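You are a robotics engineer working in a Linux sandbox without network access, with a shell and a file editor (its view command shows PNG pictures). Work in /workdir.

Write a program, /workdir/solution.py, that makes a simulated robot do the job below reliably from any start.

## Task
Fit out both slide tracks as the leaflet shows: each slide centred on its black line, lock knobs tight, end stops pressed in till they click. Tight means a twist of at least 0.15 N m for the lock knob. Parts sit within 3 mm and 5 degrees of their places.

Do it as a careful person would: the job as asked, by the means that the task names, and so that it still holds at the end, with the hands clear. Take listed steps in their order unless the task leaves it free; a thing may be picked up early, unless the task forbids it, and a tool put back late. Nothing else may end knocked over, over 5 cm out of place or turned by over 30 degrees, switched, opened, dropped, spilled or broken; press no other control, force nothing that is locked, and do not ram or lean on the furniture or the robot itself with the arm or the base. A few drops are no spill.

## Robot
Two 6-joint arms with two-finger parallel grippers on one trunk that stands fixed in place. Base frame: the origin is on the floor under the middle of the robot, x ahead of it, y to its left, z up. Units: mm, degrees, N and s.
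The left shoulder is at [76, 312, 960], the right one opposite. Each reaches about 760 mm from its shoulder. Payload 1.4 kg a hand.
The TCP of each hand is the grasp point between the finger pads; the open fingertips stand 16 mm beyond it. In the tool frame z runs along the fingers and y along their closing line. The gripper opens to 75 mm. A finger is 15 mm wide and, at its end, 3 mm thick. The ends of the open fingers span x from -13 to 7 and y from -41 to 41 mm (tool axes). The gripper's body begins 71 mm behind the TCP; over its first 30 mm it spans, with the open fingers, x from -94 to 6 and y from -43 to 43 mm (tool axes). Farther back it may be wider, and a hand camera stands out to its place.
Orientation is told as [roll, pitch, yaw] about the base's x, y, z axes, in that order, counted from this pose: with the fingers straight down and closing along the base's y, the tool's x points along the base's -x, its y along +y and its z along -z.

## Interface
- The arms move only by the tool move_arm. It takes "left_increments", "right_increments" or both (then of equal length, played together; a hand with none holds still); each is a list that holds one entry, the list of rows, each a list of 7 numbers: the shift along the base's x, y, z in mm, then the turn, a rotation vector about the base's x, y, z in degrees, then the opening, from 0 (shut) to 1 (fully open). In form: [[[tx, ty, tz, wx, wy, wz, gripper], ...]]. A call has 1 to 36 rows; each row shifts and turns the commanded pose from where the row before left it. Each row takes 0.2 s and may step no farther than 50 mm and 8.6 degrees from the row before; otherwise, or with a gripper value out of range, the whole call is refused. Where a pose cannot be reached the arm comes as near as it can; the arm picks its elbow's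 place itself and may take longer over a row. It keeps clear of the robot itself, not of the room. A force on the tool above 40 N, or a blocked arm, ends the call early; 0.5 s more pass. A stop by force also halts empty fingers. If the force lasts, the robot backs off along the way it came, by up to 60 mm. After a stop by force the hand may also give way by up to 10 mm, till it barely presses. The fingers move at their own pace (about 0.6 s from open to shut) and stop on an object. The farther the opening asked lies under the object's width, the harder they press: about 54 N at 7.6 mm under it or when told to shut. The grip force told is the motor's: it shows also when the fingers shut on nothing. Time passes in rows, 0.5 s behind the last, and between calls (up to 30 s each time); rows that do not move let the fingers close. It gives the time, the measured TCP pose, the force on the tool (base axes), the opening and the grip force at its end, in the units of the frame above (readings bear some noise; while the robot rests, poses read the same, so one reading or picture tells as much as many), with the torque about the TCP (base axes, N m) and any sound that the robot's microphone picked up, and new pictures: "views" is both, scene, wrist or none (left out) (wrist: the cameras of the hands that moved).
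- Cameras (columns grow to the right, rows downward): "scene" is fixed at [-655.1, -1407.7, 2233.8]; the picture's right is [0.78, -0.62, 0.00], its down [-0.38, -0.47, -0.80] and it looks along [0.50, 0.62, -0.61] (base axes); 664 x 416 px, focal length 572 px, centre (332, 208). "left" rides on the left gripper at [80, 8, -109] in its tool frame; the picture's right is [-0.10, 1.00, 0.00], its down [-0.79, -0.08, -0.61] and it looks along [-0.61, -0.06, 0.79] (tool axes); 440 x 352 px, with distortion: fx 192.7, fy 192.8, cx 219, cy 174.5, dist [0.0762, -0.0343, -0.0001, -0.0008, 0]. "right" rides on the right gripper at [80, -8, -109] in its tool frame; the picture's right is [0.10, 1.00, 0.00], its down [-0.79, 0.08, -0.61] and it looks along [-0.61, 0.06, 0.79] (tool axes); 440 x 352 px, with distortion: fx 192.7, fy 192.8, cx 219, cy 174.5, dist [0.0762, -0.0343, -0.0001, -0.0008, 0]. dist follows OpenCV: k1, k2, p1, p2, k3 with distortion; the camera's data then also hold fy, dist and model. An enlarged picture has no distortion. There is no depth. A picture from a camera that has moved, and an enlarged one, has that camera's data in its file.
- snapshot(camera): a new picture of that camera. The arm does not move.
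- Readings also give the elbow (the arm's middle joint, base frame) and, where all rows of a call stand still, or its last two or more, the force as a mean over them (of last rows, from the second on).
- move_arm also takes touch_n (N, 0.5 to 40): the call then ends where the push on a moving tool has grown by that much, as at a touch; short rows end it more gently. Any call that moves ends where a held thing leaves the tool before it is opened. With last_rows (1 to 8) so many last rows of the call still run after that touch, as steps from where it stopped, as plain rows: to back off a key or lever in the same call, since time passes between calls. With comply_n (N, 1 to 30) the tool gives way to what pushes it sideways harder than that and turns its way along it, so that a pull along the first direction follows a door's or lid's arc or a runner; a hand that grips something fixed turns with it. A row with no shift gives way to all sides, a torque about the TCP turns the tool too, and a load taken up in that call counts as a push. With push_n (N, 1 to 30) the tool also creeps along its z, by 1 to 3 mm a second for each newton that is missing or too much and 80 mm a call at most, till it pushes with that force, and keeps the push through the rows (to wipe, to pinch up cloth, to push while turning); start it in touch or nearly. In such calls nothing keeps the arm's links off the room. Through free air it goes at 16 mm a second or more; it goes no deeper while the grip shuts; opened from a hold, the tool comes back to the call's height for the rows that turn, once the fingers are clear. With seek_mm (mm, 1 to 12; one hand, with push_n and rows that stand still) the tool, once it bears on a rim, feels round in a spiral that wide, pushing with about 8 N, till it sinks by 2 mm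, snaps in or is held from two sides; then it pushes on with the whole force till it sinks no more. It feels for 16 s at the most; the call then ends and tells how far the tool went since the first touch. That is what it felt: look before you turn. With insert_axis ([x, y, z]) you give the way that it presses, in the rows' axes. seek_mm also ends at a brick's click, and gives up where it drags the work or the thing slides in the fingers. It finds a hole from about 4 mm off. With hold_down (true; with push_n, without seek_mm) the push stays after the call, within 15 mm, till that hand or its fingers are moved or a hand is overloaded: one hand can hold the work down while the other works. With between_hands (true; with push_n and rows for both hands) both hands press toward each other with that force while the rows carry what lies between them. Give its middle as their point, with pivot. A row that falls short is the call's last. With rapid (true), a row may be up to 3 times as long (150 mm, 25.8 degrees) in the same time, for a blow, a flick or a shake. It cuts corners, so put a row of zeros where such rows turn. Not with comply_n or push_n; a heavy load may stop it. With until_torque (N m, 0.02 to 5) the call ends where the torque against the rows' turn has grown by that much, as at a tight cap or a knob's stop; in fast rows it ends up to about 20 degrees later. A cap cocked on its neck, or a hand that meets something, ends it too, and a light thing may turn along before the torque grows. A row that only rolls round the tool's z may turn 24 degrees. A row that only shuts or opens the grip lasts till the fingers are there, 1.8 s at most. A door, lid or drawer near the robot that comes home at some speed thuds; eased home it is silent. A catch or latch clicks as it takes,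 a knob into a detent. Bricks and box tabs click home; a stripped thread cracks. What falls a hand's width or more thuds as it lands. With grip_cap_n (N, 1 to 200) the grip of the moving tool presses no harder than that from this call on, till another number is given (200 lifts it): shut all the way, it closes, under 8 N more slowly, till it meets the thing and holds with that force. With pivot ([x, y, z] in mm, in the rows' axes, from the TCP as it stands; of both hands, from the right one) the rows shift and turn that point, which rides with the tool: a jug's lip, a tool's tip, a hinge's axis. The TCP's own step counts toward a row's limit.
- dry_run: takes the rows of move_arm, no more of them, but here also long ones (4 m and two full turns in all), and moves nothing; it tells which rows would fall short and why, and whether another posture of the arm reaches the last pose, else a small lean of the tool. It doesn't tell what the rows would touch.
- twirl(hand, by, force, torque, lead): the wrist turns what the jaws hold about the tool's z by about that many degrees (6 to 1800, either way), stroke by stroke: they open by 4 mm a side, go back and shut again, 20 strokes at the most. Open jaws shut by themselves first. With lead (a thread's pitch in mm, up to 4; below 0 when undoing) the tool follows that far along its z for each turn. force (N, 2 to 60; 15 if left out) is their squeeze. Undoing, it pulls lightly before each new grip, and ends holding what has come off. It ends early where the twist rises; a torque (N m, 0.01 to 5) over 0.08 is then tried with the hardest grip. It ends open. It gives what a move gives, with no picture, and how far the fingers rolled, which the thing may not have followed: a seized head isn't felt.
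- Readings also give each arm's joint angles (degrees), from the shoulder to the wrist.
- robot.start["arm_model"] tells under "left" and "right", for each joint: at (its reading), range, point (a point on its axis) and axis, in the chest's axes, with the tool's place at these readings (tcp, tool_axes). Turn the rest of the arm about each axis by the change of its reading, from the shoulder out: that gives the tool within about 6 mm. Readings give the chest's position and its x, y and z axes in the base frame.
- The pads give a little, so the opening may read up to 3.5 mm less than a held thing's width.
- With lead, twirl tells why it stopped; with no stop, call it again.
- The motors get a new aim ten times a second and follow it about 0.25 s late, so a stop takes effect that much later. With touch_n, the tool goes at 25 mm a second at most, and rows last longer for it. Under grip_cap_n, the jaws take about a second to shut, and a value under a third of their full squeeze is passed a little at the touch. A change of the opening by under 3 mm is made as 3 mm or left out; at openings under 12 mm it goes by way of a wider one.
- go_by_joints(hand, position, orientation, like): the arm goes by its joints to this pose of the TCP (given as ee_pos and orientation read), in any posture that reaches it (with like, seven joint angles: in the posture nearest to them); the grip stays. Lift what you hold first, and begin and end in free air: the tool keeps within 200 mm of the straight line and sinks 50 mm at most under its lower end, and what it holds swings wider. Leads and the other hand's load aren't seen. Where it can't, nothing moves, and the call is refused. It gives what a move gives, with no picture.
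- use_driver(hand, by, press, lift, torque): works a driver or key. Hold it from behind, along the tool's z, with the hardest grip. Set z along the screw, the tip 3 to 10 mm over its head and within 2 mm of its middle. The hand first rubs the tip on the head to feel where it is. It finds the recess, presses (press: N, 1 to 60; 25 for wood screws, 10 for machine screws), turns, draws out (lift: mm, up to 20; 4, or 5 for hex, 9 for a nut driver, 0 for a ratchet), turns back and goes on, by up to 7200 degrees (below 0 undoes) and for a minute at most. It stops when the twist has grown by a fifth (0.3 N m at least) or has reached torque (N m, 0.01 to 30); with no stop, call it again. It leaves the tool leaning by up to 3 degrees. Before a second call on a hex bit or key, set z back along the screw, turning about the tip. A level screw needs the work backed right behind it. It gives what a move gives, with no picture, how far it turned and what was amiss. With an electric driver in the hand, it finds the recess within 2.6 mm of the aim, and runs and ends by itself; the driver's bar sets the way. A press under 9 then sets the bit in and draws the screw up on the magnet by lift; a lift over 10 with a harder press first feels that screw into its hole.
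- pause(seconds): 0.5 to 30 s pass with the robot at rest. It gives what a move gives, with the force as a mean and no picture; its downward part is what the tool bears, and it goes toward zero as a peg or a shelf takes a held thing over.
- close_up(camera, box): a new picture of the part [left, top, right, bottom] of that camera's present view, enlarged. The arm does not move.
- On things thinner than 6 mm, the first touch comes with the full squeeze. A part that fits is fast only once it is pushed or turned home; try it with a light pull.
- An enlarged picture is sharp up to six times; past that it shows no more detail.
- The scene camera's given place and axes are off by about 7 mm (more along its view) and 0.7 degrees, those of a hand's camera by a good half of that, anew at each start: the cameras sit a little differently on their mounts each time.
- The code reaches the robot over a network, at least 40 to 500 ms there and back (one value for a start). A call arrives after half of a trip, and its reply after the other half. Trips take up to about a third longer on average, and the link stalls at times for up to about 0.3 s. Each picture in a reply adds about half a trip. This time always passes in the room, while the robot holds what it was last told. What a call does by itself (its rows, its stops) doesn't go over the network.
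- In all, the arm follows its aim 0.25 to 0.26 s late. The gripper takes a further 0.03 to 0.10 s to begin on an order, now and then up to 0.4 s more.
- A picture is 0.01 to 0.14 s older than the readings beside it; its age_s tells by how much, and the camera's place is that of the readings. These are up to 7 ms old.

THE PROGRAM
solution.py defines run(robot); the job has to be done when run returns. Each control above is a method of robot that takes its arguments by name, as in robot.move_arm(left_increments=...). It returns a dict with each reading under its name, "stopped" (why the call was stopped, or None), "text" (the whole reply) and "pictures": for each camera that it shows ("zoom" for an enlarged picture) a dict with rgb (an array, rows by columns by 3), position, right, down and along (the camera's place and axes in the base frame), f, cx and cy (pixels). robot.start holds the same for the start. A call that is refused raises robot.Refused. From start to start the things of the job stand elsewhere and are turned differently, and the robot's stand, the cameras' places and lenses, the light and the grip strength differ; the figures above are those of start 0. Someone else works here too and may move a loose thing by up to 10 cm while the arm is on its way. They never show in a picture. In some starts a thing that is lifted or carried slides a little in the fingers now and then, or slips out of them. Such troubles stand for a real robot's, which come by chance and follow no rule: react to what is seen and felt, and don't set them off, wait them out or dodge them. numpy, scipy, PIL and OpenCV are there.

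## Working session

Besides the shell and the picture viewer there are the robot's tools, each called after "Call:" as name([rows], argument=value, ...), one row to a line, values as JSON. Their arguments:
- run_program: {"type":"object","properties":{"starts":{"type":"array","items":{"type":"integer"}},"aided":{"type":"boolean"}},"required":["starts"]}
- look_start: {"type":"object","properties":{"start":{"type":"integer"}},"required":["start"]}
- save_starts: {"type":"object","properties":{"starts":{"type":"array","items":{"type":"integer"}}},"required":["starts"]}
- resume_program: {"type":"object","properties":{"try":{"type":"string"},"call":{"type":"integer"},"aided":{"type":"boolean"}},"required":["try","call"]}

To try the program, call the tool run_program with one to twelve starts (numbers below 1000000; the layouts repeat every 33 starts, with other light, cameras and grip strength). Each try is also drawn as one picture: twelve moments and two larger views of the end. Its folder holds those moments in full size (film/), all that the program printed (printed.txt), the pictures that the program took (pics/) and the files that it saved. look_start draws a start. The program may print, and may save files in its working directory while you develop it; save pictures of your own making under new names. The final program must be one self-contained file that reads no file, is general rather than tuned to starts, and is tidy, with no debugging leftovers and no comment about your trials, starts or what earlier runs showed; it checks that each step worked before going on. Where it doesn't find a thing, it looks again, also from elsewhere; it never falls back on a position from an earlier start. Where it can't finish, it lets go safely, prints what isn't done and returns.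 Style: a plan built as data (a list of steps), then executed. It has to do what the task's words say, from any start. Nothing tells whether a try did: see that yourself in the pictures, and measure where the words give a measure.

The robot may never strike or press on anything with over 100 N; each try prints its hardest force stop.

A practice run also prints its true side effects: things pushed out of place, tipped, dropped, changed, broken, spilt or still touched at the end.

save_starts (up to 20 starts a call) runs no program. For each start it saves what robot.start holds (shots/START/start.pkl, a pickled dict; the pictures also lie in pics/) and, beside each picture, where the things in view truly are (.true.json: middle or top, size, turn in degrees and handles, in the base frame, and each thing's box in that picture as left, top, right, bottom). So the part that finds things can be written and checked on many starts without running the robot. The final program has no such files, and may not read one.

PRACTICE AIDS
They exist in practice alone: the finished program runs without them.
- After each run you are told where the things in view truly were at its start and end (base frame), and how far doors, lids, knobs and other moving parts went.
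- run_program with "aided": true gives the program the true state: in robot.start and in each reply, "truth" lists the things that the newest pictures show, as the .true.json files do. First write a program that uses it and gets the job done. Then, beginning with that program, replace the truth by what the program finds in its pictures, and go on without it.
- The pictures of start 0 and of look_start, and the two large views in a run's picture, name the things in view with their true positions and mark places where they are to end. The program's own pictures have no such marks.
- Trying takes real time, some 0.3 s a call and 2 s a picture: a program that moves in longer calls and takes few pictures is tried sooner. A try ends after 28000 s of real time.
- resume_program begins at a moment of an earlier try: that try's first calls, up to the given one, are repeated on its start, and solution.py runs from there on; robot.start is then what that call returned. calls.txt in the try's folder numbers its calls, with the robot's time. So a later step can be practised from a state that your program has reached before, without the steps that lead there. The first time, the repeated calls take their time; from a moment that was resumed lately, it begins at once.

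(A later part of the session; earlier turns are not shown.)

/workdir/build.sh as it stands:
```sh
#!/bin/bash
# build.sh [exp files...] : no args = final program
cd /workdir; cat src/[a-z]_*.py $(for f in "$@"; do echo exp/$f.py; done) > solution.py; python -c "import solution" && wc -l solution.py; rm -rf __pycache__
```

```bash
cd /workdir && cat src/f_plan.py src/g_hands.py
```

```text
# ---------------------------------------------------------------- choosing the hand, the grip and the stages

JAW_ROOM, STAGE_COST = 14.0, 3.5
REACHES = [(0, JAW_ROOM, 0.0), (-3, 8, 1.5), (-3, 32, 2.5)]


@dataclass
class Carry:
    """One pick and place. Pick and grip are the tool in the part's axes before and after the jaws have shut."""
    arm: Arm
    pick: np.ndarray
    opening: float
    grip: np.ndarray
    width: float
    target: np.ndarray
    final: bool


def swivelled(frame, grips, degrees):
    """The grips turned about the vertical through their pads, on a part with this pose."""
    pads = np.tile(np.eye(4), (len(grips), 1, 1))
    pads[:, :3, 3] = apply(frame @ grips, PAD)
    return inv(frame) @ pads @ turn(2, degrees) @ inv(pads) @ frame @ grips


def ways_to_pick(part):
    """Variants of all grips as (picks, openings, grips, added costs).

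    A knob can be taken at any roll about its axis; a skewed pick may turn the part as the jaws shut. Where room is
    short, the fingers reach less deep and open less wide; a part that lies far askew needs them wide open.
    """
    kind, rolls, skews = part.kind, (0,), (0, -12, 12, -24, 24, -36, 36, -48, 48)
    if kind is LOCK_KNOB:
        rolls, skews = (range(0, 360, 15), (0,)) if abs(part.frame[2, 2]) > 0.9 else ((0, -15, 15, -30, 30), skews)
    for roll, skew, (depth, room, cost) in itertools.product(rolls, skews, REACHES):
        grips = kind.grips @ pose(depth * Z)
        slant = math.radians(abs(skew))
        least = kind.widths / math.cos(slant) + 15 * math.tan(slant)
        cost += abs(skew) / 6 + abs(roll) / 30 * (len(skews) > 1) + 4 * (kind.widths > 13) * (abs(skew) > 30)
        yield (swivelled(part.frame, turn(2, roll) @ grips, skew), np.minimum(least + room, OPEN), grips,
               np.where(least < OPEN - 5, cost, np.inf))


def effort(arm, terrain, frames, grips, gaps, hover=HOVER):
    """For each pose of a part and each grip, the cost of working there from above; infinite where it cannot be done."""
    costs = np.full((len(frames), len(grips)), np.inf)
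    downward = -frames[:, 2, :3] @ grips[:, :3, 2].T
    i, k = np.nonzero(downward > 0.45)
    tools = frames[i] @ grips[k]
    joints = arm.solve(tools)
    cost = arm.strain(joints) + arm.strain(arm.solve(pose(Z * hover) @ tools)) / 3 + 2 * (1 - downward[i, k])
    i, k, joints, cost = (array[np.isfinite(cost)] for array in (i, k, joints, cost))
    if len(cost):
        close, wide = (arm.headroom(terrain, joints, np.broadcast_to(gaps, len(grips))[k], margin=margin) for margin in (2, 7))
        costs[i, k] = cost + np.interp(close, (-4, -1, 1.5), (6, 0.5, 0), left=np.inf) + 0.8 * (wide < close - 3)
    return costs


def stages(terrain, kind, rests, count, step=20):
    """Poses in which a part can be put down for a while, at free places spread over the bench."""
    spots = np.array([(x, y, floor_at((x, y))) for x in range(-200, 300, 20) for y in range(-470, 430, 20)])
    radius = int(norm((kind.shape.corners - kind.shape.middle)[:, :2], axis=1).max()) + 14
    on_edge = (np.abs(spots[:, :2]) > BOARD_HALF - radius + 8).any(1) & (spots[:, 2] == 0)
    before_track = (spots[:, 2] == 0) & (spots[:, 1] < 0)
    spots = spots[(terrain.height(spots, radius) <= spots[:, 2]) & ~on_edge & ~before_track]
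    chosen = [norm(spots - (-150, 0, 0), axis=1).argmin()]
    while len(chosen) < count:
        distances = norm(spots[:, None] - spots[chosen], axis=2).min(1)
        chosen.append((distances / (1 + norm(spots - (-120, 0, 0), axis=1) / 250)).argmax())
    return np.array([pose(spot) @ turn(2, yaw) @ rest for spot in spots[chosen] for rest in rests for yaw in range(0, 360, step)])


def plan_carry(bench, part, goals):
    """The first carry of the cheapest way to one of the goals, or None if no grip reaches the part.

    Picks like those that have failed cost more.
    """
    kind, terrain, cleared = part.kind, bench.terrain(), bench.terrain([part])

    def table(frames):
        gaps = np.minimum(kind.widths + JAW_ROOM, OPEN)
        return np.hstack([effort(arm, cleared, frames, kind.grips, gaps) + kind.costs / 2 for arm in bench.arms])

    picks, openings, grips, costs = (np.array(column) for column in zip(*ways_to_pick(part)))
    here = np.hstack([effort(arm, terrain, part.frame[None], np.vstack(picks), openings.ravel()).reshape(costs.shape)
                      + costs + kind.costs / 2 for arm in bench.arms])
    here += np.repeat([0.0 if arm is bench.busy else 0.5 for arm in bench.arms], len(kind.grips))
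    for arm, tool in bench.shunned:
        alike = norm((part.frame @ picks - tool)[..., :3, :3], axis=(2, 3)) < 0.4
        here += 3 * np.hstack([alike & (other is arm) for other in bench.arms])
    if not np.isfinite(here).any():
        return None
    targets, onward = goals, table(goals)
    onward[:, ~np.tile(kind.serving, 2)] = np.inf
    if (here.min(0) + onward.min(0)).min() > STAGE_COST + 1:
        rests = kind.rests(False)[:1]
        if kind is not LOCK_KNOB and part.frame[2, 2] < 0.9:
            frames = stages(cleared, kind, rests + kind.rests(True)[:4], 14, step=30)
        else:
            frames = stages(cleared, kind, rests, 26)
        staged, direct = table(frames), onward
        for _ in range(4):
            rest_of_way = (staged + onward.min(0)).min(1, keepdims=True)
            onward = np.vstack([direct, staged + STAGE_COST + rest_of_way])
        targets = np.concatenate([goals, frames])
    totals = here.min(0) + onward + norm(targets[:, :3, 3] - part.middle, axis=1)[:, None] / 2000
    target, choice = np.unravel_index(totals.argmin(), totals.shape)
    if not np.isfinite(totals[target, choice]):
        raise Trouble(f"no grip takes the {kind.name} to its place")
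    arm, index = divmod(choice, len(kind.grips))
    way = here[:, choice].argmin(), index
    return Carry(bench.arms[arm], picks[way], openings[way], grips[way], kind.widths[index], targets[target],
                 target < len(goals))


RAKES = np.array([turn(2, swing) @ turn(1, -lean) @ turn(2, roll - swing) @ TOOL_DOWN @ pose(-16 * Z)
                  for swing in range(0, 360, 20) for lean in range(10, 61, 10) for roll in range(0, 360, 30)])
RAKE_LENGTH = 40.0


def plan_rake(bench, part):
    """The best stroke of the shut fingertips that takes a part toward the open bench: (arm, first pose, way).

    The tips go down behind some edge of the part if they can, or else just bear on its top.
    """
    kind, corners = part.kind, apply(part.frame, part.kind.shape.corners)
    terrain, cleared, alone = bench.terrain(), bench.terrain([part]), Terrain([(kind.shape, part.frame)])
    summit = np.array([*part.middle[:2], corners[:, 2].max()])
    homeward = unit([-60 - summit[0], math.copysign(340, summit[1]) - summit[1], 0])
    least, best = np.inf, None
    for arm, way in itertools.product(bench.arms, ring((0, 0, 0), RAKE_LENGTH, count=16)):
        swept = corners + way * np.linspace(0, 1, 5)[:, None, None]
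        ground = cleared.height(swept, 3)
        if unit(way) @ homeward < 0.3 or (ground > np.maximum(swept[..., 2], ground[0]) + 1).any():
            continue
        tools = np.vstack([pose(summit - unit(way) * back) @ RAKES for back in np.arange(-kind.radius, kind.radius + 10, 5)])
        tools = tools[np.isfinite(arm.strain(arm.solve(tools)) + arm.strain(arm.solve(pose(way) @ tools)))]
        if not len(tools):
            continue
        sink = np.minimum(arm.headroom(terrain, arm.solve(tools), 0, margin=2),
                          arm.headroom(cleared, arm.solve(pose(way / 2) @ tools), 0, margin=2) - 2)
        tools[:, 2, 3] -= sink
        over, ahead = (alone.headroom(apply(pose(share * way) @ tools, TIP_POINTS[:10]), 2) for share in (0, 0.25))
        costs = np.max([effort(arm, cleared, pose(share * way)[None], tools, 0, 20)[0] for share in (0, 1)], axis=0)
        costs += np.where(ahead < -3, np.interp(-ahead, (3, 10), (4, 0)), np.where(np.maximum(over, ahead) < 0.5, 8, np.inf))
        costs -= 5 * unit(way) @ homeward
        if costs.min() < least:
            least, best = costs.min(), (arm, tools[costs.argmin()], way)
    if best is None:
        raise Trouble(f"the {kind.name} is out of reach")
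    return best


# ---------------------------------------------------------------- picking up, carrying and putting down

EMPTY = 2.5


class Replan(Trouble):
    """Things are not as the plan took them to be, but they have been seen anew."""


def way_off_rail(part):
    """The level step that takes a part out from under a rail's head, if it lies that near to one."""
    x, y, _ = part.middle
    away = np.array([x - math.copysign(TRACK_X, x), y - np.clip(y, 9 - TRACK_END, TRACK_END - 9), 0])
    return 9 * unit(away) if 10 < norm(away) < 12 + part.kind.radius else 0 * away


class Hands(Bench):
    def see_all(self, arm, point, bent=False):
        """Corrects the arm by the board, seen wide and enlarged about a point. Gives the enlarged view."""
        views = [arm.picture(), arm.close_up(point, 50)]
        self.see_board(arm, views, bent)
        return views[1]

    @contextmanager
    def look_in_touch(self, arm, point):
        """Like see_all while the fingers bear on the work; the arm's bending counts only within the block."""
        mend = arm.mend
        try:
            yield self.see_all(arm, point, bent=True)
        finally:
            arm.mend = mend

    def locate(self, arm, part, view=None, reach=10, sink=2.0):
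        """Finds a lying part again near where it was."""
        kind, view = part.kind, view or arm.close_up(part.middle, part.kind.radius + 18)
        fit = self.match(arm, view, kind, [part.frame], reach, [part], sink)
        if fit.score < kind.sure_score + 0.03:
            guesses = self.seats(kind, part.middle, 45)
            if not part.fitted or kind in (END_STOP, LOCK_KNOB):
                level = pose(part.middle * [1, 1, 0] + Z * floor_at(part.middle))
                guesses += [level @ turn(2, yaw) @ rest for rest in kind.rests(False) for yaw in range(0, 360, 15)]
            other = self.match(arm, view, kind, guesses, 22, [part])
            if other.score > kind.sure_score and other.merit > fit.merit:
                fit = other
        if fit.score < kind.least_score:
            return False
        reverse = kind.period == 180 and fit.frame[:3, 0] @ part.frame[:3, 0] < 0
        part.frame = squared_up(kind, fit.frame) @ turn(2, 180 * reverse)
        return True

    def lose(self, arm, part):
        """Forgets a part and seeks it again, first from where the hand is."""
        near = part.middle
        self.parts.remove(part)
        self.scan(arm, True, near)
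        for searcher in sorted(self.arms, key=lambda other: other is not arm):
            self.survey(searcher, True, near)
        raise Replan(f"the {part.kind.name} was not where it had been")

    def hover(self, arm, tool, height=HOVER):
        self.travel(arm, arm.solve(pose(Z * height) @ tool))

    def see_load(self, arm, view=None, otherwise=()):
        """Finds how the held part sits in the fingers: as it did, in one of the other ways given, or slipped."""
        kind, back = arm.load.kind, inv(arm.mount)
        view = view or arm.close_up(apply(arm.tool @ arm.held, kind.shape.middle), kind.radius + 14)

        def fitted(held, shift, angle):
            covariance = carried(inv(held) @ pose(PAD), spread((shift, 0.5, shift), (angle / 4, angle, angle / 4)))
            return fit_shape([view], kind.shape, back @ held, covariance)

        fit = max([fitted(arm.held, 2.5, 3)] + [fitted(held, 4, 16) for held in otherwise], key=lambda fit: fit.merit)
        if fit.score < kind.sure_score + 0.04:
            starts = [pose(PAD) @ turn(1, tilt) @ turn(2, skew) @ pose(shift * X - PAD) @ arm.held
                      for tilt in range(-60, 61, 10) for skew in (0, -15, 15) for shift in (0, -6, 6)]
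            swings = sorted(((*view.best_swing(kind.shape, back @ start, 20), start) for start in starts), key=lambda s: -s[1])
            slipped = max((fitted(arm.mount @ swing @ back @ start, 5, 12) for swing, _, start in swings[:5]),
                          key=lambda fit: fit.merit)
            if slipped.score > fit.score + 0.12 and slipped.merit > fit.merit:
                fit = slipped
        if fit.score < kind.least_score - 0.04:
            return False
        arm.held = arm.mount @ fit.frame
        return True

    def pick(self, part, carry):
        """Takes a part and lifts it."""
        arm, before = carry.arm, part.frame
        self.take_up(arm, carry.opening)
        self.shunned.append((arm, before @ carry.pick))
        self.hover(arm, before @ carry.pick)
        if not self.locate(arm, part):
            self.shunned.pop()
            self.lose(arm, part)
        tool = part.frame @ carry.pick
        change = difference(before @ carry.pick, tool)
        if norm(change[:3]) > 9 or norm(change[3:]) > 9 or not np.isfinite(arm.solve(tool)).all():
            self.shunned.pop()
            raise Replan(f"the {part.kind.name} lies otherwise than it seemed to")
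        arm.glide(pose(Z * 22) @ tool)
        arm.settle(tool, 1.3, tries=4)
        arm.grip(0)
        skew = difference(tool, part.frame @ carry.grip)[5]
        if not max(carry.width - 5, EMPTY) < arm.gap < min(carry.width + 6 + abs(skew) / 2, carry.opening - 2):
            arm.grip(carry.opening)
            self.withdraw(arm)
            raise Trouble(f"the fingers did not shut on the {part.kind.name}")
        arm.load, arm.held = part, inv(carry.grip)
        arm.held[[0, 2], 3] += (apply(inv(arm.tool) @ tool, PAD) - PAD)[[0, 2]]
        if way_off_rail(part).any():
            tool = pose(way_off_rail(part)) @ tool
            arm.glide(pose(Z) @ tool, pace=5, free=False)
        if not self.withdraw(arm) and arm.gap > EMPTY:
            arm.glide(tool, free=False)
            self.let_go(arm, carry.opening)
            raise Trouble(f"the {part.kind.name} does not come up")
        self.check_load(arm)
        unturned = swivelled(before, np.array([carry.pick] * 2), np.array([0, skew / 2])) if abs(skew) > 5 else []
        self.see_load(arm, otherwise=[inv(grip) for grip in unturned])
        self.shunned.clear()

    def check_load(self, arm):
        if arm.gap < EMPTY:
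            part, arm.load = arm.load, None
            part.frame = arm.tool @ arm.held
            self.lose(arm, part)

    def cost_of(self, arm, targets):
        """The effort of putting the load at each of these poses, as it now sits in the fingers."""
        return effort(arm, self.terrain(), targets, inv(arm.held)[None], arm.gap + 6, hover=30)[:, 0]

    def bring_over(self, arm, target):
        """Brings the load over a pose and looks at both. Gives the enlarged view, if the pose is on the board."""
        self.hover(arm, target @ inv(arm.held), 30)
        self.check_load(arm)
        view = self.see_all(arm, target[:3, 3] + Z * 15) if floor_at(target[:3, 3]) == 0 else None
        self.see_load(arm, view)
        if not np.isfinite(self.cost_of(arm, pose(Z * 3) @ target[None])):
            raise Trouble(f"the {arm.load.kind.name} has slid in the fingers")
        return view

    def let_go(self, arm, opening):
        part, arm.load = arm.load, None
        part.frame = squared_up(part.kind, arm.tool @ arm.held)
        arm.grip(opening)
        self.withdraw(arm)
        return part

    def put_down(self, arm, target, tolerance=3.0):
        """Stands the load at a pose, lets go and looks where it is."""
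        on_board = self.bring_over(arm, target)
        tool = target @ inv(arm.held)
        arm.settle(pose(Z * 5) @ tool, (tolerance, tolerance, 2), tries=4)
        arm.glide(pose(-Z) @ tool, pace=4, free=False)
        part = self.let_go(arm, arm.gap + JAW_ROOM)
        if not self.locate(arm, part, self.see_all(arm, part.middle) if on_board else None):
            self.lose(arm, part)

    def set_aside(self, arm):
        """Puts the load down at a near free place: upright if that can be done, else on a side or just as it is held."""
        kind = arm.load.kind
        as_held = resting(kind.shape, pose(rotation=(arm.tool @ arm.held)[:3, :3]))
        for rests in (kind.rests(False)[:1], kind.rests(True), [as_held]):
            targets = stages(self.terrain(), kind, rests, 30)
            costs = self.cost_of(arm, targets) + norm(targets[:, :3, 3] - arm.tool[:3, 3], axis=1) / 150
            if np.isfinite(costs.min()):
                return self.put_down(arm, targets[costs.argmin()])
        raise Trouble(f"there is no place for the {kind.name}")

    def cheapest(self, frames, tools, gap, part):
        """The arm, and the one of these poses of the tool on a part, that works best along the part's frames."""
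        terrain = self.terrain([part])
        costs = np.array([effort(arm, terrain, np.array(frames), tools, gap, 30).max(0) + 0.7 * (arm is not self.busy)
                          for arm in self.arms])
        if not np.isfinite(costs.min()):
            raise Trouble(f"the {part.kind.name} is out of reach")
        arm, index = np.unravel_index(costs.argmin(), costs.shape)
        return self.arms[arm], tools[index]

    def rake(self, part):
        """Drags or rolls a part that no grip reaches a little way toward the open bench."""
        arm, start, way = plan_rake(self, part)
        before = part.middle
        self.take_up(arm, 0)
        self.hover(arm, start, 30)
        if not self.locate(arm, part):
            self.lose(arm, part)
        if norm(part.middle - before) > 8:
            return
        start = pose((part.middle - before) * [1, 1, 0] - 3.5 * Z) @ start
        arm.settle(pose(Z * 14) @ start, 1.5, 16 * Z, tries=3)
        arm.bear([(pose(share * way) @ start, -1.5 * Z) for share in (0, 0.5, 1)], 16 * Z, pace=3)
        arm.glide(pose(0.9 * way) @ start, free=False)
        self.withdraw(arm)
        part.frame = pose(0.6 * way) @ part.frame
        if not self.locate(arm, part, arm.close_up(part.middle, 70), reach=30):
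            self.lose(arm, part)

    def fetch(self, part, target):
        """Picks a part in a grip with which it can be put at the target, by way of stages if need be."""
        goals = target @ turn(2, np.arange(0, 360, part.kind.period))
        for _ in range(8):
            carry = plan_carry(self, part, goals)
            if carry is None:
                self.rake(part)
                continue
            self.pick(part, carry)
            if carry.final:
                return carry.arm, carry.target
            self.put_down(carry.arm, carry.target)
        raise Trouble(f"the {part.kind.name} does not come to lie so that it can be taken")
```

```bash
cd /workdir && cat src/h_fit.py
```

```text
# ---------------------------------------------------------------- putting the parts on the tracks

CAGE_ROOM, SET_BACK, STUCK = 8.0, 16.0, 13.0
LOW_LEVEL, CAGE_LEVEL, HIGH_LEVEL = 6.0, 14.5, 17.5
ENTERED = -100.0
ON_PEG, IN_HOLE, ROOF = 8.4, 1.4, 23.2
PRESSES = (21, 27, 32, 36)
TWIST_GRIP, TWIST, TIGHT, STEP = 35, 0.3, 0.25, 15


def leaning(lean):
    """The tool with its pads at the origin, closing along y and leaning about y."""
    return turn(1, lean) @ TOOL_DOWN @ pose(-PAD)


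def along_track(level):
    """Poses of the tool on a slide or stop that close along the track, the fingers' lowest corner at this level."""
    return np.array([pose(Z * (level + 7 * math.cos(math.radians(lean)) + 6 * abs(math.sin(math.radians(lean)))))
                     @ turn(2, flip) @ leaning(lean) for lean in np.arange(-60, 61, 7.5) for flip in (-90, 90)])


CAGES, PRESSERS = along_track(CAGE_LEVEL), along_track(ROOF + IN_HOLE)
KNOB_CAGES = pose(BOSS * X) @ along_track(KNOB_HOME - 3)
TWISTS = np.array([pose(Z * 1.5) @ leaning(lean) @ pose(4 * X) for lean in range(-50, 51, 5)])


class Fitter(Hands):
    def prepare(self):
        """Learns both arms' errors and finds the parts."""
        for arm in self.arms:
            if len(arm.sightings) < 5:
                arm.sightings.clear()
                self.calibrate(arm)
                self.survey(arm)
        for arm in self.arms[::-1]:
            self.survey(arm)

    def seated(self, kind, x, y):
        """The part of this kind that sits on the track at x, if any; of the end stops, the one at the end y."""
        return next((part for part in self.parts if part.kind is kind and part.is_on(x)
                     and (kind is not END_STOP or abs(part.frame[1, 3] - y) < 4)), None)

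    def loose(self, kind, near):
        """The nearest part of this kind that is still to be fitted."""
        for searcher in [None] + self.arms:
            if searcher:
                self.survey(searcher, True, looks=6)
            parts = [part for part in self.parts if part.kind is kind and not part.fast
                     and (kind is END_STOP or not part.fitted)]
            if parts:
                return min(parts, key=lambda part: norm(part.middle - near[:3, 3]))
        raise Trouble(f"no {kind.name} is to be seen")

    def look_at(self, arm, part, sink=2.0):
        """Finds a part on the board again, if need be from farther up."""
        if not self.locate(arm, part, self.see_all(arm, part.middle), sink=sink):
            self.withdraw(arm)
            if not self.locate(arm, part, self.see_all(arm, part.middle), 20, sink):
                self.lose(arm, part)

    # Slides.

    def plan_push(self, part, x, y, riders):
        """The arm, its cage and opening, and the end of the first stretch of a slide's cheapest way along the track.

        A car with too little room before or behind it is moved by its knob.
        """
        start, terrain = part.frame[1, 3], self.terrain([part] + riders)
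        stations = np.linspace(start, y, int(abs(y - start) / 20) + 2)
        frames = np.array([on_track(x, station) for station in stations])
        options = [(arm, cages, length + CAGE_ROOM, cost) for arm in self.arms
                   for cages, length, cost in [(CAGES, part.kind.length, 0)] + [(KNOB_CAGES, 24.5, 3) for _ in riders]]
        costs = np.hstack([effort(arm, terrain, frames, cages, opening) + cost for arm, cages, opening, cost in options])
        rest = np.zeros(len(stations))
        for first in range(len(stations) - 2, -1, -1):
            ways = np.maximum.accumulate(costs[first:])[1:] + 2 + rest[first + 1:, None]
            rest[first] = ways.min()
        if not np.isfinite(rest[0]):
            raise Trouble(f"the {part.kind.name} cannot be reached on its track")
        ways += np.repeat([0.0 if option[0] is self.busy else 0.7 for option in options], len(CAGES))
        last, choice = np.unravel_index(ways.argmin(), ways.shape)
        arm, cages, opening, _ = options[choice // len(CAGES)]
        return arm, cages[choice % len(CAGES)], opening, stations[last + 1]

    def shove(self, arm, goal, pace):
        """Takes the tool along the track. A slide that catches is eased and rocked sideways; False if it stays caught."""
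        for sway in (0, 4, 7, 10):
            if sway:
                short = difference(arm.tool, goal)[1]
                arm.bear([(pose([share * sway, -short, 0]) @ goal, 0.5 * np.sign(short) * Y) for share in (0, 1, -1)], PAD, pace=4)
            arm.glide(goal, pace=pace, free=False)
            if abs(difference(arm.tool, goal)[1]) < STUCK:
                return True
        return False

    def enter(self, part, x):
        """Pushes a slide onto a track with one finger: low at first, then raised over the track's nose and peg hole.

        The hand is tilted, which keeps the other finger clear above the track.
        """
        half = part.kind.length / 2
        opening = min(2 * half + 28, OPEN)

        def stations():
            behind, meeting, nose = part.frame[1, 3] - half - 6, -TRACK_END - 2 * half, -TRACK_END - 8
            way = [(x, meeting, LOW_LEVEL), (x, nose, LOW_LEVEL), (x, nose + 1, HIGH_LEVEL), (x, ENTERED, HIGH_LEVEL)]
            way = [station for station in way[:-1] if station[1] > behind + 8] + way[-1:]
            return [on_track(*station) for station in [(part.frame[0, 3], behind, way[0][2])] + way]

        arm, pusher = self.cheapest(stations(), turn(1, 12) @ pose(-X * opening / 2) @ along_track(0), opening, part)
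        self.take_up(arm, opening)
        self.hover(arm, stations()[0] @ pusher, 40)
        self.look_at(arm, part)
        if not (part.is_on(x) or part.faces(x)):
            raise Replan(f"the {part.kind.name} is not in line with its track")
        first, *onward = stations()
        arm.glide(pose(Z * 16) @ first @ pusher)
        arm.settle(first @ pusher, (1.5, 2.5, 2), tries=4)
        going = all(self.shove(arm, station @ pusher, 6) for station in onward)
        reached = (arm.tool @ inv(pusher))[1, 3]
        part.frame = on_track(x, reached + half - 5 * (not going))
        arm.glide(on_track(x, reached - (3 if going else 9), HIGH_LEVEL) @ pusher, free=False)
        self.withdraw(arm)
        self.look_at(arm, part)
        return going

    def push(self, part, x, y, riders=()):
        """Moves a slide along a track toward y between loosely open jaws, as far as one arm does well."""
        arm, cage, opening, end = self.plan_push(part, x, y, list(riders))
        self.take_up(arm, opening)
        self.hover(arm, on_track(x, part.frame[1, 3]) @ cage, 52 if riders else 36)
        self.look_at(arm, part)
        if not part.is_on(x):
            raise Replan(f"the {part.kind.name} is not on its track")
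        at = part.frame[1, 3]
        arm.glide(pose(Z * 14) @ on_track(x, at) @ cage)
        arm.settle(on_track(x, at) @ cage, (2, 2, 1.2), tries=4)
        lead = math.copysign(CAGE_ROOM / 2 - 0.8, end - at)
        going = all(self.shove(arm, on_track(x, station + lead) @ cage, 15)
                    for station in np.linspace(at, end, int(abs(end - at) / 70) + 2)[1:])
        for _ in range(7):
            part.frame = on_track(x, apply(arm.tool, PAD)[1] + apply(cage, PAD)[0] - math.copysign(CAGE_ROOM / 2, lead))
            with self.look_in_touch(arm, part.middle) as view:
                seen = self.locate(arm, part, view)
            miss, moved, at = end - part.frame[1, 3], abs(part.frame[1, 3] - at) > 0.5, part.frame[1, 3]
            if not (seen and going and end == y and 0.7 < abs(miss) < STUCK):
                break
            more = 0.9 * miss if moved else math.copysign(max(abs(miss), 2), miss)
            lead = lead + more if miss * lead > 0 else math.copysign(CAGE_ROOM / 2, miss)
            going = self.shove(arm, on_track(x, end + lead) @ cage, 3)
        arm.glide(on_track(x, part.frame[1, 3]) @ cage, free=False)
        for rider in riders:
            rider.frame[:2, 3] = apply(part.frame, BOSS)[:2]
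        self.withdraw(arm, 60 if riders else HOVER)
        self.look_at(arm, part)
        return going

    def centre(self, part, x, y, riders=(), tolerance=1.3):
        """Brings a slide to its line. After a push that was too weak to move it, the next one aims beyond the line."""
        aim = y
        for tries in range(8):
            at = part.frame[1, 3]
            if abs(at - y) < tolerance + 0.15 * max(tries - 3, 0):
                return
            outside = at - part.kind.length / 2 < ENTERED - 15
            if not (self.enter(part, x) if outside else self.push(part, x, aim, riders)):
                raise Trouble(f"the {part.kind.name} is caught on its way")
            aim = aim + np.clip(y - at, -2, 2) if abs(part.frame[1, 3] - at) < 0.8 else y
        raise Trouble(f"the {part.kind.name} does not come to rest on its line")

    def fit_slide(self, kind, x, y):
        start = on_track(x, -TRACK_END - SET_BACK - kind.length / 2)
        part = self.seated(kind, x, y) or self.loose(kind, start)
        if not (part.is_on(x) or part.faces(x)):
            self.put_down(*self.fetch(part, start), tolerance=1.2)
            if not part.faces(x):
                raise Replan(f"the {kind.name} does not stand in line with its track")
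        self.centre(part, x, y)

    # End stops.

    def straddle(self, arm, target):
        """Sets the held stop astride the rail: tilted, its lower leg feels for the rail's side, then the other drops."""
        def placed(side, aside, level, tilt, yaw=0):
            shift = target[:3, 3] * [1, 1, 0] + [side * aside, 0, level]
            return pose(shift) @ turn(2, yaw) @ turn(1, side * tilt) @ pose(rotation=target[:3, :3])

        side = SIDES[self.cost_of(arm, np.array([placed(side, 5, 12, 10) for side in SIDES])).argmin()]
        down, inward = -1.5 * Z, -2.5 * side * X
        steps = [(placed(side, 5, 8, 10), down)] + [(placed(side, -3, 7, 10, yaw), down + inward) for yaw in (0, 3, -3, 3, -3, 0)]
        steps += [(placed(side, -2, 6, 0), down + inward / 2), (placed(side, 0, 6, 0), down)]
        for _ in range(3):
            back, peg = inv(arm.held), apply(arm.held, Z * 4)
            arm.glide(placed(side, 5, 20, 10) @ back)
            arm.settle(placed(side, 5, 18, 10) @ back, 1.5, peg, tries=3)
            arm.bear([(frame @ back, force) for frame, force in steps], peg, pace=6)
            with self.look_in_touch(arm, target[:3, 3] + 12 * Z) as view:
                self.check_load(arm)
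                self.see_load(arm, view)
                seen = arm.tool @ arm.held
            if seen[2, 3] < ON_PEG + 2.4 and abs(seen[0, 3] - target[0, 3]) < 5 and seen[2, 2] > 0.99:
                return
            self.withdraw(arm, 16)
        raise Trouble("the end stop does not go astride the rail")

    def find_hole(self, arm, target):
        """Loosens the jaws and slides the stop to and fro on the rail till its peg drops into the hole."""
        part, tool, width = arm.load, pose(Z * (ON_PEG - target[2, 3])) @ target @ inv(arm.held), END_STOP.length
        arm.glide(tool, free=False)
        arm.load, part.frame, shift = None, pose(-3 * Z) @ target, 0.0
        arm.grip(width + 1.2)
        for reach in (0, 3.5, 5, 7):
            if reach:
                way = np.array([pose(Y * (shift + share * reach)) @ tool for share in (-0.5, -1, 0, 0.5, 1, 0)])
                arm.drive(arm.solve(way), pace=1.5, free=False)
            with self.look_in_touch(arm, part.middle) as view:
                if not self.locate(arm, part, view, sink=5):
                    break
            if part.frame[2, 3] < (ON_PEG + IN_HOLE) / 2 or part.frame[2, 3] > ON_PEG + 3 or not part.in_line(target[0, 3]):
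                break
            shift += float(np.clip(target[1, 3] - part.frame[1, 3], -4, 4))
        arm.grip(width + 10)
        self.withdraw(arm, 30)
        self.look_at(arm, part, sink=5)

    def press(self, part, x, y):
        """Presses a stop home with the shut fingertips, harder each time till it clicks."""
        arm, presser = self.cheapest([on_track(x, y)], PRESSERS, 0, part)
        self.take_up(arm, 0)
        tool = on_track(x, y) @ presser
        tip = np.array([-6 * np.clip(10 * tool[2, 0], -1, 1), 0, 16])
        tool = pose([x, y, ROOF + IN_HOLE] - apply(tool, tip)) @ tool
        self.hover(arm, tool, 20)
        self.look_at(arm, part, sink=5)
        if not part.is_on(x):
            raise Replan("the end stop is not in its hole")
        arm.heard = ""
        for force in PRESSES:
            arm.settle(pose(Z * 6) @ tool, 1.5, tip, tries=4)
            arm.bear([(tool, -2 * Z)], tip, pace=4)
            pushes = [(pose(-Z * share * force / 2) @ tool, -Z * share * force) for share in (0.9, 0.95, 0.98, 1, 0.98, 0)]
            arm.bear(pushes, tip, pace=40)
            part.fast = "snap" in arm.heard or "click" in arm.heard
            if part.fast:
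                break
        self.withdraw(arm)
        if not part.fast:
            raise Trouble("the end stop does not click")
        part.frame = on_track(x, y)

    def fit_stop(self, x, y):
        if not self.seated(END_STOP, x, y):
            above = on_track(x, y, ON_PEG - 1)
            arm, target = self.fetch(self.loose(END_STOP, above), above)
            self.bring_over(arm, target)
            self.straddle(arm, target)
            self.find_hole(arm, target)
        part = self.seated(END_STOP, x, y)
        if not part:
            raise Replan("the end stop's peg has not found its hole")
        self.press(part, x, y)

    # Lock knobs.

    def insert(self, knob, car):
        """Stands a knob in a car's boss. Where the pin misses the hole, it tries again in ever wider circles."""
        arm, target = self.fetch(knob, car.frame @ pose(BOSS - PIN_TIP))
        self.bring_over(arm, target)

        def placed(shift):
            return pose(apply(car.frame, BOSS) - PIN_TIP + shift, target[:3, :3]) @ inv(arm.held)

        for radius in (0, 2, 3, 4, 3, 5):
            arm.settle(placed(Z * 6), 2, apply(arm.held, PIN_TIP), tries=2)
            view = self.see_all(arm, apply(car.frame, BOSS + Z * 10))
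            self.check_load(arm)
            self.see_load(arm, view)
            self.locate(arm, car, view, reach=5)
            tip = apply(arm.held, PIN_TIP)
            arm.settle(placed(Z * 3), (1, 1, 2), tip, tries=4)
            circle = [(placed(shift - 4 * Z), -Z) for shift in ring((0, 0, 0), radius, count=8)[[*range(8), 0]] if radius]
            arm.bear([(placed(-3 * Z), 0 * Z)] + circle + [(placed(-8 * Z), -1.5 * Z)], tip, pace=3)
            with self.look_in_touch(arm, apply(car.frame, BOSS + Z * 10)) as view:
                self.see_load(arm, view)
                miss = apply(arm.tool @ arm.held, PIN_TIP) - apply(car.frame, BOSS)
            if norm(miss[:2]) < 5.5 and miss[2] < -PIN_FREE / 2:
                arm.glide(pose(Z) @ arm.tool, free=False)
                self.let_go(arm, arm.gap + JAW_ROOM)
                knob.frame = pose(apply(car.frame, BOSS) - PIN_TIP - PIN_FREE * Z)
                return self.look_at(arm, knob, sink=4)
            self.withdraw(arm, 16)
        raise Trouble("the lock knob's pin does not find the boss")

    def plan_twist(self, knob):
        """The arm and its tool's poses, in the knob's place, along the best clockwise stroke."""
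        frames, terrain = knob.frame @ turn(2, -np.arange(0, 360, STEP)), self.terrain([knob])
        costs = np.hstack([effort(arm, terrain, frames, TWISTS, 40, hover=8) + 0.5 * (arm is not self.busy) for arm in self.arms])
        spans = np.arange(1, 11)
        totals = np.maximum.accumulate([np.maximum(costs, np.roll(costs, -span, axis=0)) for span in spans]) + 20 / spans[:, None, None]
        if not np.isfinite(totals.min()):
            raise Trouble("the lock knob cannot be reached in its boss")
        span, first, choice = np.unravel_index(totals.argmin(), totals.shape)
        stroke = turn(2, -STEP * np.arange(first, first + span + 2)) @ TWISTS[choice % len(TWISTS)]
        return self.arms[choice // len(TWISTS)], stroke

    def twist(self, knob, car, strokes):
        """Turns a knob by so many strokes (below 0: undoing), or till it is tight."""
        knob.frame = pose(knob.frame[:3, 3])
        arm, stroke = self.plan_twist(knob)
        stroke, middle, opening = stroke[::np.sign(strokes)], len(stroke) // 2, 40
        self.take_up(arm, opening)
        tool = knob.frame @ stroke[middle]
        self.travel(arm, self.lifted(arm, arm.solve(tool), tool[2, 3] + 30)[0])
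        self.look_at_knob(arm, knob, car)
        arm.glide(knob.frame @ stroke[middle])
        knob.fast, back = False, stroke[middle::-1]
        for _ in range(abs(strokes)):
            arm.drive(arm.solve(knob.frame @ back), pace=25)
            if norm(apply(arm.tool, PAD) - apply(knob.frame @ stroke[0], PAD)) > 3:
                arm.settle(knob.frame @ stroke[0], 2.0, tries=3)
            arm.grip(0, grip_cap_n=TWIST_GRIP)
            if arm.gap < 20:
                raise Trouble("the fingers did not shut on the lock knob")
            if strokes < 0:
                arm.drive(arm.solve(knob.frame @ stroke[1:]), 15.5, False)
            elif not arm.drive(arm.solve(knob.frame @ stroke[1:]), 15.5, False, until_torque=0.2) or arm.torque > TIGHT:
                knob.fast = self.tighten(arm)
            arm.grip(opening, grip_cap_n=200)
            if knob.fast:
                break
            back = stroke[np.argmin([norm(rotvec(inv(step) @ arm.tool)) for step in stroke])::-1]
        self.withdraw(arm, 30)
        self.look_at_knob(arm, knob, car)

    def look_at_knob(self, arm, knob, car):
        """Finds a car again and the height of the knob in its boss."""
        view = self.see_all(arm, apply(car.frame, BOSS))
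        if not self.locate(arm, car, view):
            self.look_at(arm, car)
            view = arm.close_up(knob.middle, 50)
        over_boss = apply(on_track(TRACK_X * np.sign(car.frame[0, 3]), car.frame[1, 3]), BOSS)[:2]
        knob.frame[:2, 3] = over_boss
        if not self.locate(arm, knob, view, sink=4):
            self.look_at(arm, knob, sink=4)
        if not knob.fitted:
            raise Replan("the lock knob does not stand in its boss")
        knob.frame = pose([*over_boss, np.clip(knob.frame[2, 3], KNOB_HOME, KNOB_HOME + THREAD_LENGTH)])

    def tighten(self, arm):
        """Twists the gripped knob firmly; True if it holds against that, twice, without turning on."""
        for _ in range(2):
            before, joints = arm.tool, arm.joints
            goal = arm.solve(pose(apply(before, PAD)) @ turn(2, -3) @ pose(-apply(before, PAD)) @ before)
            arm.drive([goal], 15, False, [arm.wind_up(joints, 0 * Z, PAD, -TWIST * Z)], hold=3)
            if arm.gap < 20 or arm.torque < TIGHT:
                return False
        return True

    def fit_knob(self, x):
        """Screws a knob in. Turning drags the car, so the car is centred again before the knob locks it."""
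        car = self.seated(HINGE_CAR, x, 0)
        if not car:
            raise Trouble("the hinge car is not on its track")
        if not self.seated(LOCK_KNOB, x, 0):
            self.insert(self.loose(LOCK_KNOB, car.frame), car)
        knob = self.seated(LOCK_KNOB, x, 0)
        if not knob:
            raise Replan("the lock knob does not stand in its boss")
        for _ in range(10):
            deep = knob.frame[2, 3] < KNOB_HOME + THREAD_LENGTH / 2
            if knob.fast and deep and abs(car.frame[1, 3]) < 1.8:
                return
            if knob.fast:
                self.twist(knob, car, -1)
            self.centre(car, x, 0, [knob], 1.3 if deep else 5)
            self.twist(knob, car, 4)
        raise Trouble("the lock knob does not lock its car on the line")

    # Mending and ending.

    def recover(self):
        """Frees the working hand after trouble: a load is put down, fingers round a part are opened and raised."""
        arm = self.busy
        if arm is None or not arm.sightings:
            return
        if arm.load and arm.gap > EMPTY:
            self.withdraw(arm)
            self.set_aside(arm)
        elif arm.load:
            self.check_load(arm)
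        else:
            arm.grip(max(arm.gap + 8, arm.opening), grip_cap_n=200)
            if arm.tool[2, 3] < 90:
                self.withdraw(arm)

    def check_slides(self):
        """Looks at the slides that no knob holds once more, and puts them back on their lines if they have moved."""
        for kind, x, y in [step.arguments for step in PLAN if step.action is Fitter.fit_slide]:
            part = self.seated(kind, x, y)
            if not part:
                raise Trouble(f"a {kind.name} is not on its track")
            if kind is not HINGE_CAR:
                arm, cage = self.cheapest([on_track(x, y)], CAGES, kind.length + CAGE_ROOM, part)
                self.take_up(arm, kind.length + CAGE_ROOM)
                self.hover(arm, on_track(x, y) @ cage)
                self.look_at(arm, part)
                if abs(part.frame[1, 3] - y) > 1.8:
                    self.centre(part, x, y)

    def park(self):
        self.give_way_to(None)
```

```bash
cd /workdir && cat src/z_run.py exp/dev.py tmp/sum.sh tmp/sh.sh tmp/ed.py tmp/dv.py
```

```text
# ---------------------------------------------------------------- the plan

@dataclass
class Step:
    text: str
    action: object
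    arguments: tuple = ()


PORT, STARBOARD = TRACK_X, -TRACK_X
TRACKS = {"port": PORT, "starboard": STARBOARD}
PLAN = [
    Step("find the board and the parts", Fitter.prepare),
    *(Step(f"press an end stop into the lettered end of the {name} track", Fitter.fit_stop, (x, STOP_Y))
      for name, x in TRACKS.items()),
    *(Step(f"slide a snap slide onto the {name} track", Fitter.fit_slide, (SNAP_SLIDE, x, 75)) for name, x in TRACKS.items()),
    *(Step(f"slide a hinge car onto the {name} track", Fitter.fit_slide, (HINGE_CAR, x, 0)) for name, x in TRACKS.items()),
    Step("slide the red eye slide onto the port track", Fitter.fit_slide, (RED_EYE, PORT, -75)),
    Step("slide the green eye slide onto the starboard track", Fitter.fit_slide, (GREEN_EYE, STARBOARD, -75)),
    *(Step(f"screw a lock knob tight in the {name} hinge car", Fitter.fit_knob, (x,)) for name, x in TRACKS.items()),
    *(Step(f"press an end stop into the open end of the {name} track", Fitter.fit_stop, (x, -STOP_Y))
      for name, x in TRACKS.items()),
    Step("check that the slides are still on their lines", Fitter.check_slides),
    Step("take the hands clear", Fitter.park),
]
TRIES = 10


def attempt(robot, action, *arguments):
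    """Runs an action; gives the trouble that it met, if any."""
    try:
        action(*arguments)
    except (Trouble, robot.Refused, ValueError, IndexError) as trouble:
        return trouble
    return None


def carry_out(robot, fitter, step):
    """Tries a step till it has worked. Each try goes on from what is known of the bench by then."""
    for _ in range(TRIES):
        trouble = attempt(robot, step.action, fitter, *step.arguments)
        if trouble is None:
            return True
        print(f"Trouble with '{step.text}': {trouble}")
        if not isinstance(trouble, Replan):
            attempt(robot, fitter.recover)
    return False


def run(robot):
    fitter = Fitter(robot)
    for index, step in enumerate(PLAN):
        if not carry_out(robot, fitter, step):
            attempt(robot, fitter.recover)
            attempt(robot, fitter.park)
            print("Not done: " + "; ".join(left.text for left in PLAN[index:]))
            return
    print("Both slide tracks are fitted out.")


# ======================= development wrapper =======================
import pickle, time, os, functools, traceback, sys
np.set_printoptions(precision=2, suppress=True, linewidth=220)
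_LOG = open('dev.txt', 'w'); _T0 = time.time(); _DEPTH = [0]
def L(*a):
    _LOG.write(f'{_REC.n:4d} ' + ' ' * _DEPTH[0] + ' ' + ' '.join(str(x) for x in a) + '\n'); _LOG.flush()
class Rec:
    def __init__(s): s.n = 0; s.robot = None
    def attach(s, robot):
        s.robot = robot; s.start = robot.start; s.Refused = robot.Refused; s.f = open('calls.pkl', 'wb'); s.truth = robot.start.get('truth')
        s.dump('start', {}, robot.start); return s
    def dump(s, name, kw, rep):
        r = dict(rep)
        if 'pictures' in r: r['pictures'] = {k: {**p, 'rgb': cv2.imencode('.png', np.ascontiguousarray(p['rgb']), [cv2.IMWRITE_PNG_COMPRESSION, 1])[1]} for k, p in r['pictures'].items()}
        pickle.dump((s.n, name, kw, r), s.f); s.f.flush()
    def __getattr__(s, name):
        fn = getattr(s.robot, name)
        def call(**kw):
            try: rep = fn(**kw)
            except s.Refused as e:
                L('REFUSED', name, e); raise
            s.n += 1; s.dump(name, kw, rep); s.truth = rep.get('truth', s.truth)
            odd = {k: v for k, v in rep.items() if 'of its own' not in k and not k.startswith(('left_', 'right_', 'chest', 'left joints', 'right joints')) and k not in ('text', 'time_s', 'pictures', 'truth', 'stops so far') and v is not None}
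            if odd: L('>>', str({k: v for k, v in odd.items() if not k.startswith('stopped in')})[:130])
            return rep
        return call
_REC = Rec()
def _s(v):
    if isinstance(v, Fit): return f'Fit({v.score:.2f},{v.count},{_s(v.frame)})'
    if isinstance(v, Part): return f'<{v.kind.name} {_s(v.frame)}>'
    if isinstance(v, Kind): return v.name
    if isinstance(v, Arm): return v.hand
    if isinstance(v, np.ndarray):
        if v.shape == (4, 4): return f'{v[:3, 3].round(1)}{rotvec(v).round(1)}'
        return str(v.round(1)) if v.size <= 8 else f'arr{v.shape}'
    if isinstance(v, (list, tuple)): return '(' + ','.join(_s(x) for x in v[:4]) + (f',..{len(v)}' if len(v) > 4 else '') + ')'
    if isinstance(v, float): return f'{v:.2f}'
    if isinstance(v, (int, str, bool, np.bool_)) or v is None: return str(v)
    return type(v).__name__
def trace(cls, name, enter=False, post=None, args=True):
    fn = getattr(cls, name)
    @functools.wraps(fn)
    def w(self, *a, **k):
        head = name + (' ' + ' '.join(_s(x) for x in a) + ''.join(f' {n}={_s(x)}' for n, x in k.items()) if args else '')
        if enter: L(head + ' {', f'[real {time.time() - _T0:.0f}]')
        _DEPTH[0] += 1
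        try: r = fn(self, *a, **k)
        except Exception as e:
            _DEPTH[0] -= 1; L(name, 'RAISED', repr(e)); raise
        _DEPTH[0] -= 1
        L('}' if enter else head, '->', _s(r), post(self, r, *a, **k) if post else '')
        return r
    setattr(cls, name, w)
def _drive(s, r, path, *a, **k):
    return f"{s.hand[0]} t{s.reply['time_s']} n{len(path)} q{s.joints.round(0)} dq{s.joints - path[-1]} dp{(s.tool[:3, 3] - s.frames(path[-1])[-1][:3, 3]).round(1)} at{s.tool[:3, 3].round(1)} F{s.reply[s.hand + '_contact_force']} gap{s.gap} T{s.torque}"
trace(Arm, 'drive', post=_drive, args=False)
trace(Arm, 'grip', post=lambda s, r, *a, **k: f"gap {s.gap} force {s.reply[s.hand + '_finger_force']} at{s.tool[:3, 3].round(1)}")
trace(Arm, 'find_fingers', post=lambda s, r: offset(s.told_mount, s.mount))
trace(Bench, 'note', post=lambda s, r, arm, *a: f'mend at tool {difference(inv(arm.mend) @ arm.tool, arm.tool)}')
trace(Bench, 'see_leaflet', args=False, post=lambda s, r, *a: f'{s.leaflet_merit:.2f} {_s(s.leaflet[1])}')
trace(Bench, 'calibrate', True, post=lambda s, r, arm: f'{arm.errors} deck {_s(inv(s.deck))}')
trace(Bench, 'match', args=False, post=lambda s, r, arm, view, kind, *a, **k: kind.name)
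trace(Bench, 'identify', post=lambda s, r, *a: _truth(s, r) if r else ''); trace(Bench, 'survey', True)
trace(Hands, 'pick', True); trace(Hands, 'put_down', True); trace(Hands, 'locate', post=lambda s, r, arm, part, *a, **k: _s(part) + _truth(s, part))
trace(Hands, 'see_load', post=lambda s, r, arm, *a, **k: _s(arm.held) + ' -> ' + _s(arm.tool @ arm.held) + _truth(s, Part(arm.load.kind, arm.tool @ arm.held)))
trace(Hands, 'lose'); trace(Arm, 'settle', args=False)
_plan = plan_carry
def plan_carry(b, part, *a, **k):
    t = time.time(); c = _plan(b, part, *a, **k)
    if c is None: L('PLAN none', _s(part)); return c
    L('PLAN', _s(part), c.arm.hand, 'w', c.width, 'o', round(c.opening), 'lean', _lean(part.frame @ c.pick), '>', _lean(c.target @ c.grip), 'to', _s(c.target), c.final, f'{time.time() - t:.1f}s')
    return c
def _lean(t): return round(math.degrees(math.acos(np.clip(-t[2, 2], -1, 1))))
_fs = fit_shape
def fit_shape(views, shape, *a, **k):
    f = _fs(views, shape, *a, **k); _LAST[0] = f; return f
_LAST = [None]
_BC={0:(560,0),1:(560,-50),2:(510,100),3:(510,-100),4:(510,-100),8:(510,-100),16:(510,-100),5:(460,-150),6:(510,0),11:(510,0),7:(510,100),9:(510,100),10:(510,100),12:(460,-50),14:(460,100),15:(460,0),17:(460,0),19:(410,-200),13:(460,50),18:(510,-100)}
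def _truth(b, part):
    s = f' last {_LAST[0].score:.2f}/{_LAST[0].count}'
    if not _REC.truth: return s
    c = np.array([*_BC[int(getattr(_REC.robot, '__dict__', {}).get('run', os.getcwd()).split('start')[-1]) % 33], 752])
    ts = [t for t in _REC.truth if t['name'] in part.kind.name]
    if not ts: return s
    t = min(ts, key=lambda t: norm(np.array(t['centre']) - c - part.middle))
    return s + f" TRUTH d{(part.middle - np.array(t['centre']) + c).round(1)} yaw {t['yaw']} tilt {t['tilt']}"
class _P(pickle.Pickler):
    def persistent_id(s, o):
        if o is _REC or isinstance(o, Rec): return '_REC'
        if isinstance(o, (Kind, Shape)): return next((n for n, v in globals().items() if v is o), None)
class _U(pickle.Unpickler):
    def persistent_load(s, n): return globals()[n]
    def find_class(s, m, n): return globals()[n] if n in globals() and isinstance(globals()[n], type) else super().find_class(m, n)
def _flat(o): return {k: v for k, v in o.__dict__.items()}
def save(b, note='', **extra):
    ix = lambda lst, o: next((i for i, x in enumerate(lst) if x is o), None)
    arms = [{**_flat(a), 'load': ix(b.parts, a.load), 'reply': {k: v for k, v in a.reply.items() if k != 'pictures'}} for a in b.arms]
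    st = {**_flat(b), 'arms': arms, 'parts': [_flat(p) for p in b.parts], 'busy': ix(b.arms, b.busy), 'shunned': []}
    with open(f'state_{_REC.n}.pkl', 'wb') as f: _P(f).dump((st, extra))
    L('SAVED', note, f'[real {time.time() - _T0:.0f}]')
def restore(cls, run, n):
    st, extra = _U(open(f'/workdir/runs/{run}/state_{n}.pkl', 'rb')).load(); _REC.n = n
    b = cls.__new__(cls); b.__dict__.update(st); b.parts = [Part(**p) for p in st['parts']]; b.arms = []
    for d in st['arms']:
        a = Arm.__new__(Arm); a.__dict__.update(d); a.load = None if d['load'] is None else b.parts[d['load']]; b.arms.append(a)
    b.busy = None if st['busy'] is None else b.arms[st['busy']]
    return b, extra
for _n in ('straddle','find_hole','press','insert','twist','tighten','recover','set_aside','rake'): trace(Fitter, _n, True)
trace(Fitter,'plan_twist',post=lambda s,r,*a: f'lean {_lean(r[1][0])}')
trace(Fitter,'enter',True); trace(Fitter,'cheapest',args=False,post=lambda s,r,*a: f'lean {_lean(r[1])}')
_co=carry_out
def carry_out(robot,fitter,step):
    L('STEP',step.text,f'[real {time.time() - _T0:.0f}]'); save(fitter,'before step',step=PLAN.index(step)); return _co(robot,fitter,step)
_at=attempt
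def attempt(robot,action,*a):
    t=_at(robot,action,*a)
    if t is not None: L('TROUBLE',repr(t)[:110],'' if isinstance(t,Trouble) else ''.join(traceback.format_exception(t)))
    return t
print=lambda *a: None if a[0].startswith('Trouble') else L('PRINT',*a)
_run=run
def run(robot):
    try: _run(_REC.attach(robot))
    except Exception: L('CRASH',traceback.format_exc())
    L('END',f'[real {time.time() - _T0:.0f}]')
def go_on(robot,runname,n,steps=None):
    _REC.attach(robot); b,ex=restore(Fitter,runname,n)
    try:
        for step in ([PLAN[i] for i in steps] if steps else PLAN[ex['step']:]):
            if not carry_out(_REC,b,step): L('FAILED'); break
        save(b,'end',step=len(PLAN))
    except Exception: L('CRASH',traceback.format_exc())
    L('END',f'[real {time.time() - _T0:.0f}]')
trace(Fitter, 'push', True); trace(Fitter, 'plan_push', post=lambda s, r, *a: f'lean {_lean(r[1])}')
#!/bin/bash
# sum.sh NNN : one compact line per start
for d in $(ls -d /workdir/runs/$1_start* | sort -t t -k3 -n); do
python - $d <<'P'
import sys,re
d=sys.argv[1]; o=[]; step=-1; last=None; n=0
for l in open(d+'/dev.txt'):
    m=re.match(r' *(\d+) +(STEP|TROUBLE|CRASH|END|PRINT|REFUSED|>>) ?(.*)',l)
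    if not m: continue
    c,k,t=m.groups()
    if k=='STEP': step+=1; continue
    if k=='>>':
        if 'snap' in t and 'stopped' not in t or 'torque grew' in t: continue
        t=re.sub(r"stopped in row \d+ \(\w+ hand\): ","",t)[1:58]
    if k=='TROUBLE': t=re.sub(r"^(\w)\w+\(.(the )?",r"\1:",t)[:60].rstrip("')\" ")
    if k=='PRINT': t=t[:30]
    if k=='END': t='END '+t
    if k=='CRASH': t='CRASH'
    if t==last: n+=1; continue
    o.append((f'x{n+1} ' if n else '')+f'[{step}@{c}] {t}'); last=t; n=0
print(d.split('_')[-1],'; '.join(o if len(o)<12 else o[:8]+['...']+o[-2:]))
P
done
#!/bin/bash
# sh.sh run from to [grep -v pattern]
awk -v a=${2:-0} -v b=${3:-99999} '{n=$1+0} /^ *[0-9]+ /{cur=n} cur>=a && cur<=b' /workdir/runs/$1/dev.txt | grep -Ev "${4:-NOTHING}|^ +~|^    [a-z]|File .*in w$|match ->| note | settle |SAVED|^ *[0-9]+ +\} -> None *$| RAISED " | sed -E 's/ +/ /g; s/\[ /[/g; s/ \]/]/g; s/ dq\[[^]]*\]//; s/-> None//; s/drive -> True/dr/; s/ t[0-9.]+ n[0-9]+ / /; s/locate (\w+) <[^>]*> [^>]*-> /loc \1 /; s/\[real [0-9]+\]//; s/-0\.([] ])/0\1/g; s/\.([] ])/\1/g; s/ T-?[0-9.]+$//; s/grip_cap_n=//' | { [ -z "$Q" ] && sed -E 's/ q\[[^]]*\]//' || cat; } | cut -c1-${W:-150}
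def sub(f,a,b,cnt=1):
    f='/workdir/src/'+[n for n in __import__('os').listdir('/workdir/src') if n.startswith(f)][0] if len(f)==1 else f
    s=open(f).read(); assert s.count(a)>=1,(f,a); assert cnt==0 or s.count(a)==1,('many',f,a); open(f,'w').write(s.replace(a,b))
def between(f,a,b,new):
    f='/workdir/src/'+[n for n in __import__('os').listdir('/workdir/src') if n.startswith(f)][0] if len(f)==1 else f
    s=open(f).read(); i=s.index(a); j=s.index(b,i) if b else len(s); open(f,'w').write(s[:i]+new+s[j:])
exec(open('/workdir/tmp/lib2.py').read())
from replay import *
os.chdir('/workdir/tmp'); exec(open('/workdir/exp/dev.py').read())
def parts_room(arm,t,q,gap,margin=0):
    out=[]; oh=Terrain.headroom
    def h(s,p,r,m=0):
        v=oh(s,p,r,m); out.append(round(float(v.min()))); return v
    Terrain.headroom=h; arm.headroom(t,np.atleast_2d(q),gap,margin=margin); Terrain.headroom=oh; return out
```

```bash
cd /workdir && ./build.sh dev && df -h /workdir | tail -1 && du -sh runs
```

```text
2229 solution.py
/dev/vda        252G  2.3G   79G   3% /
750M	runs
```

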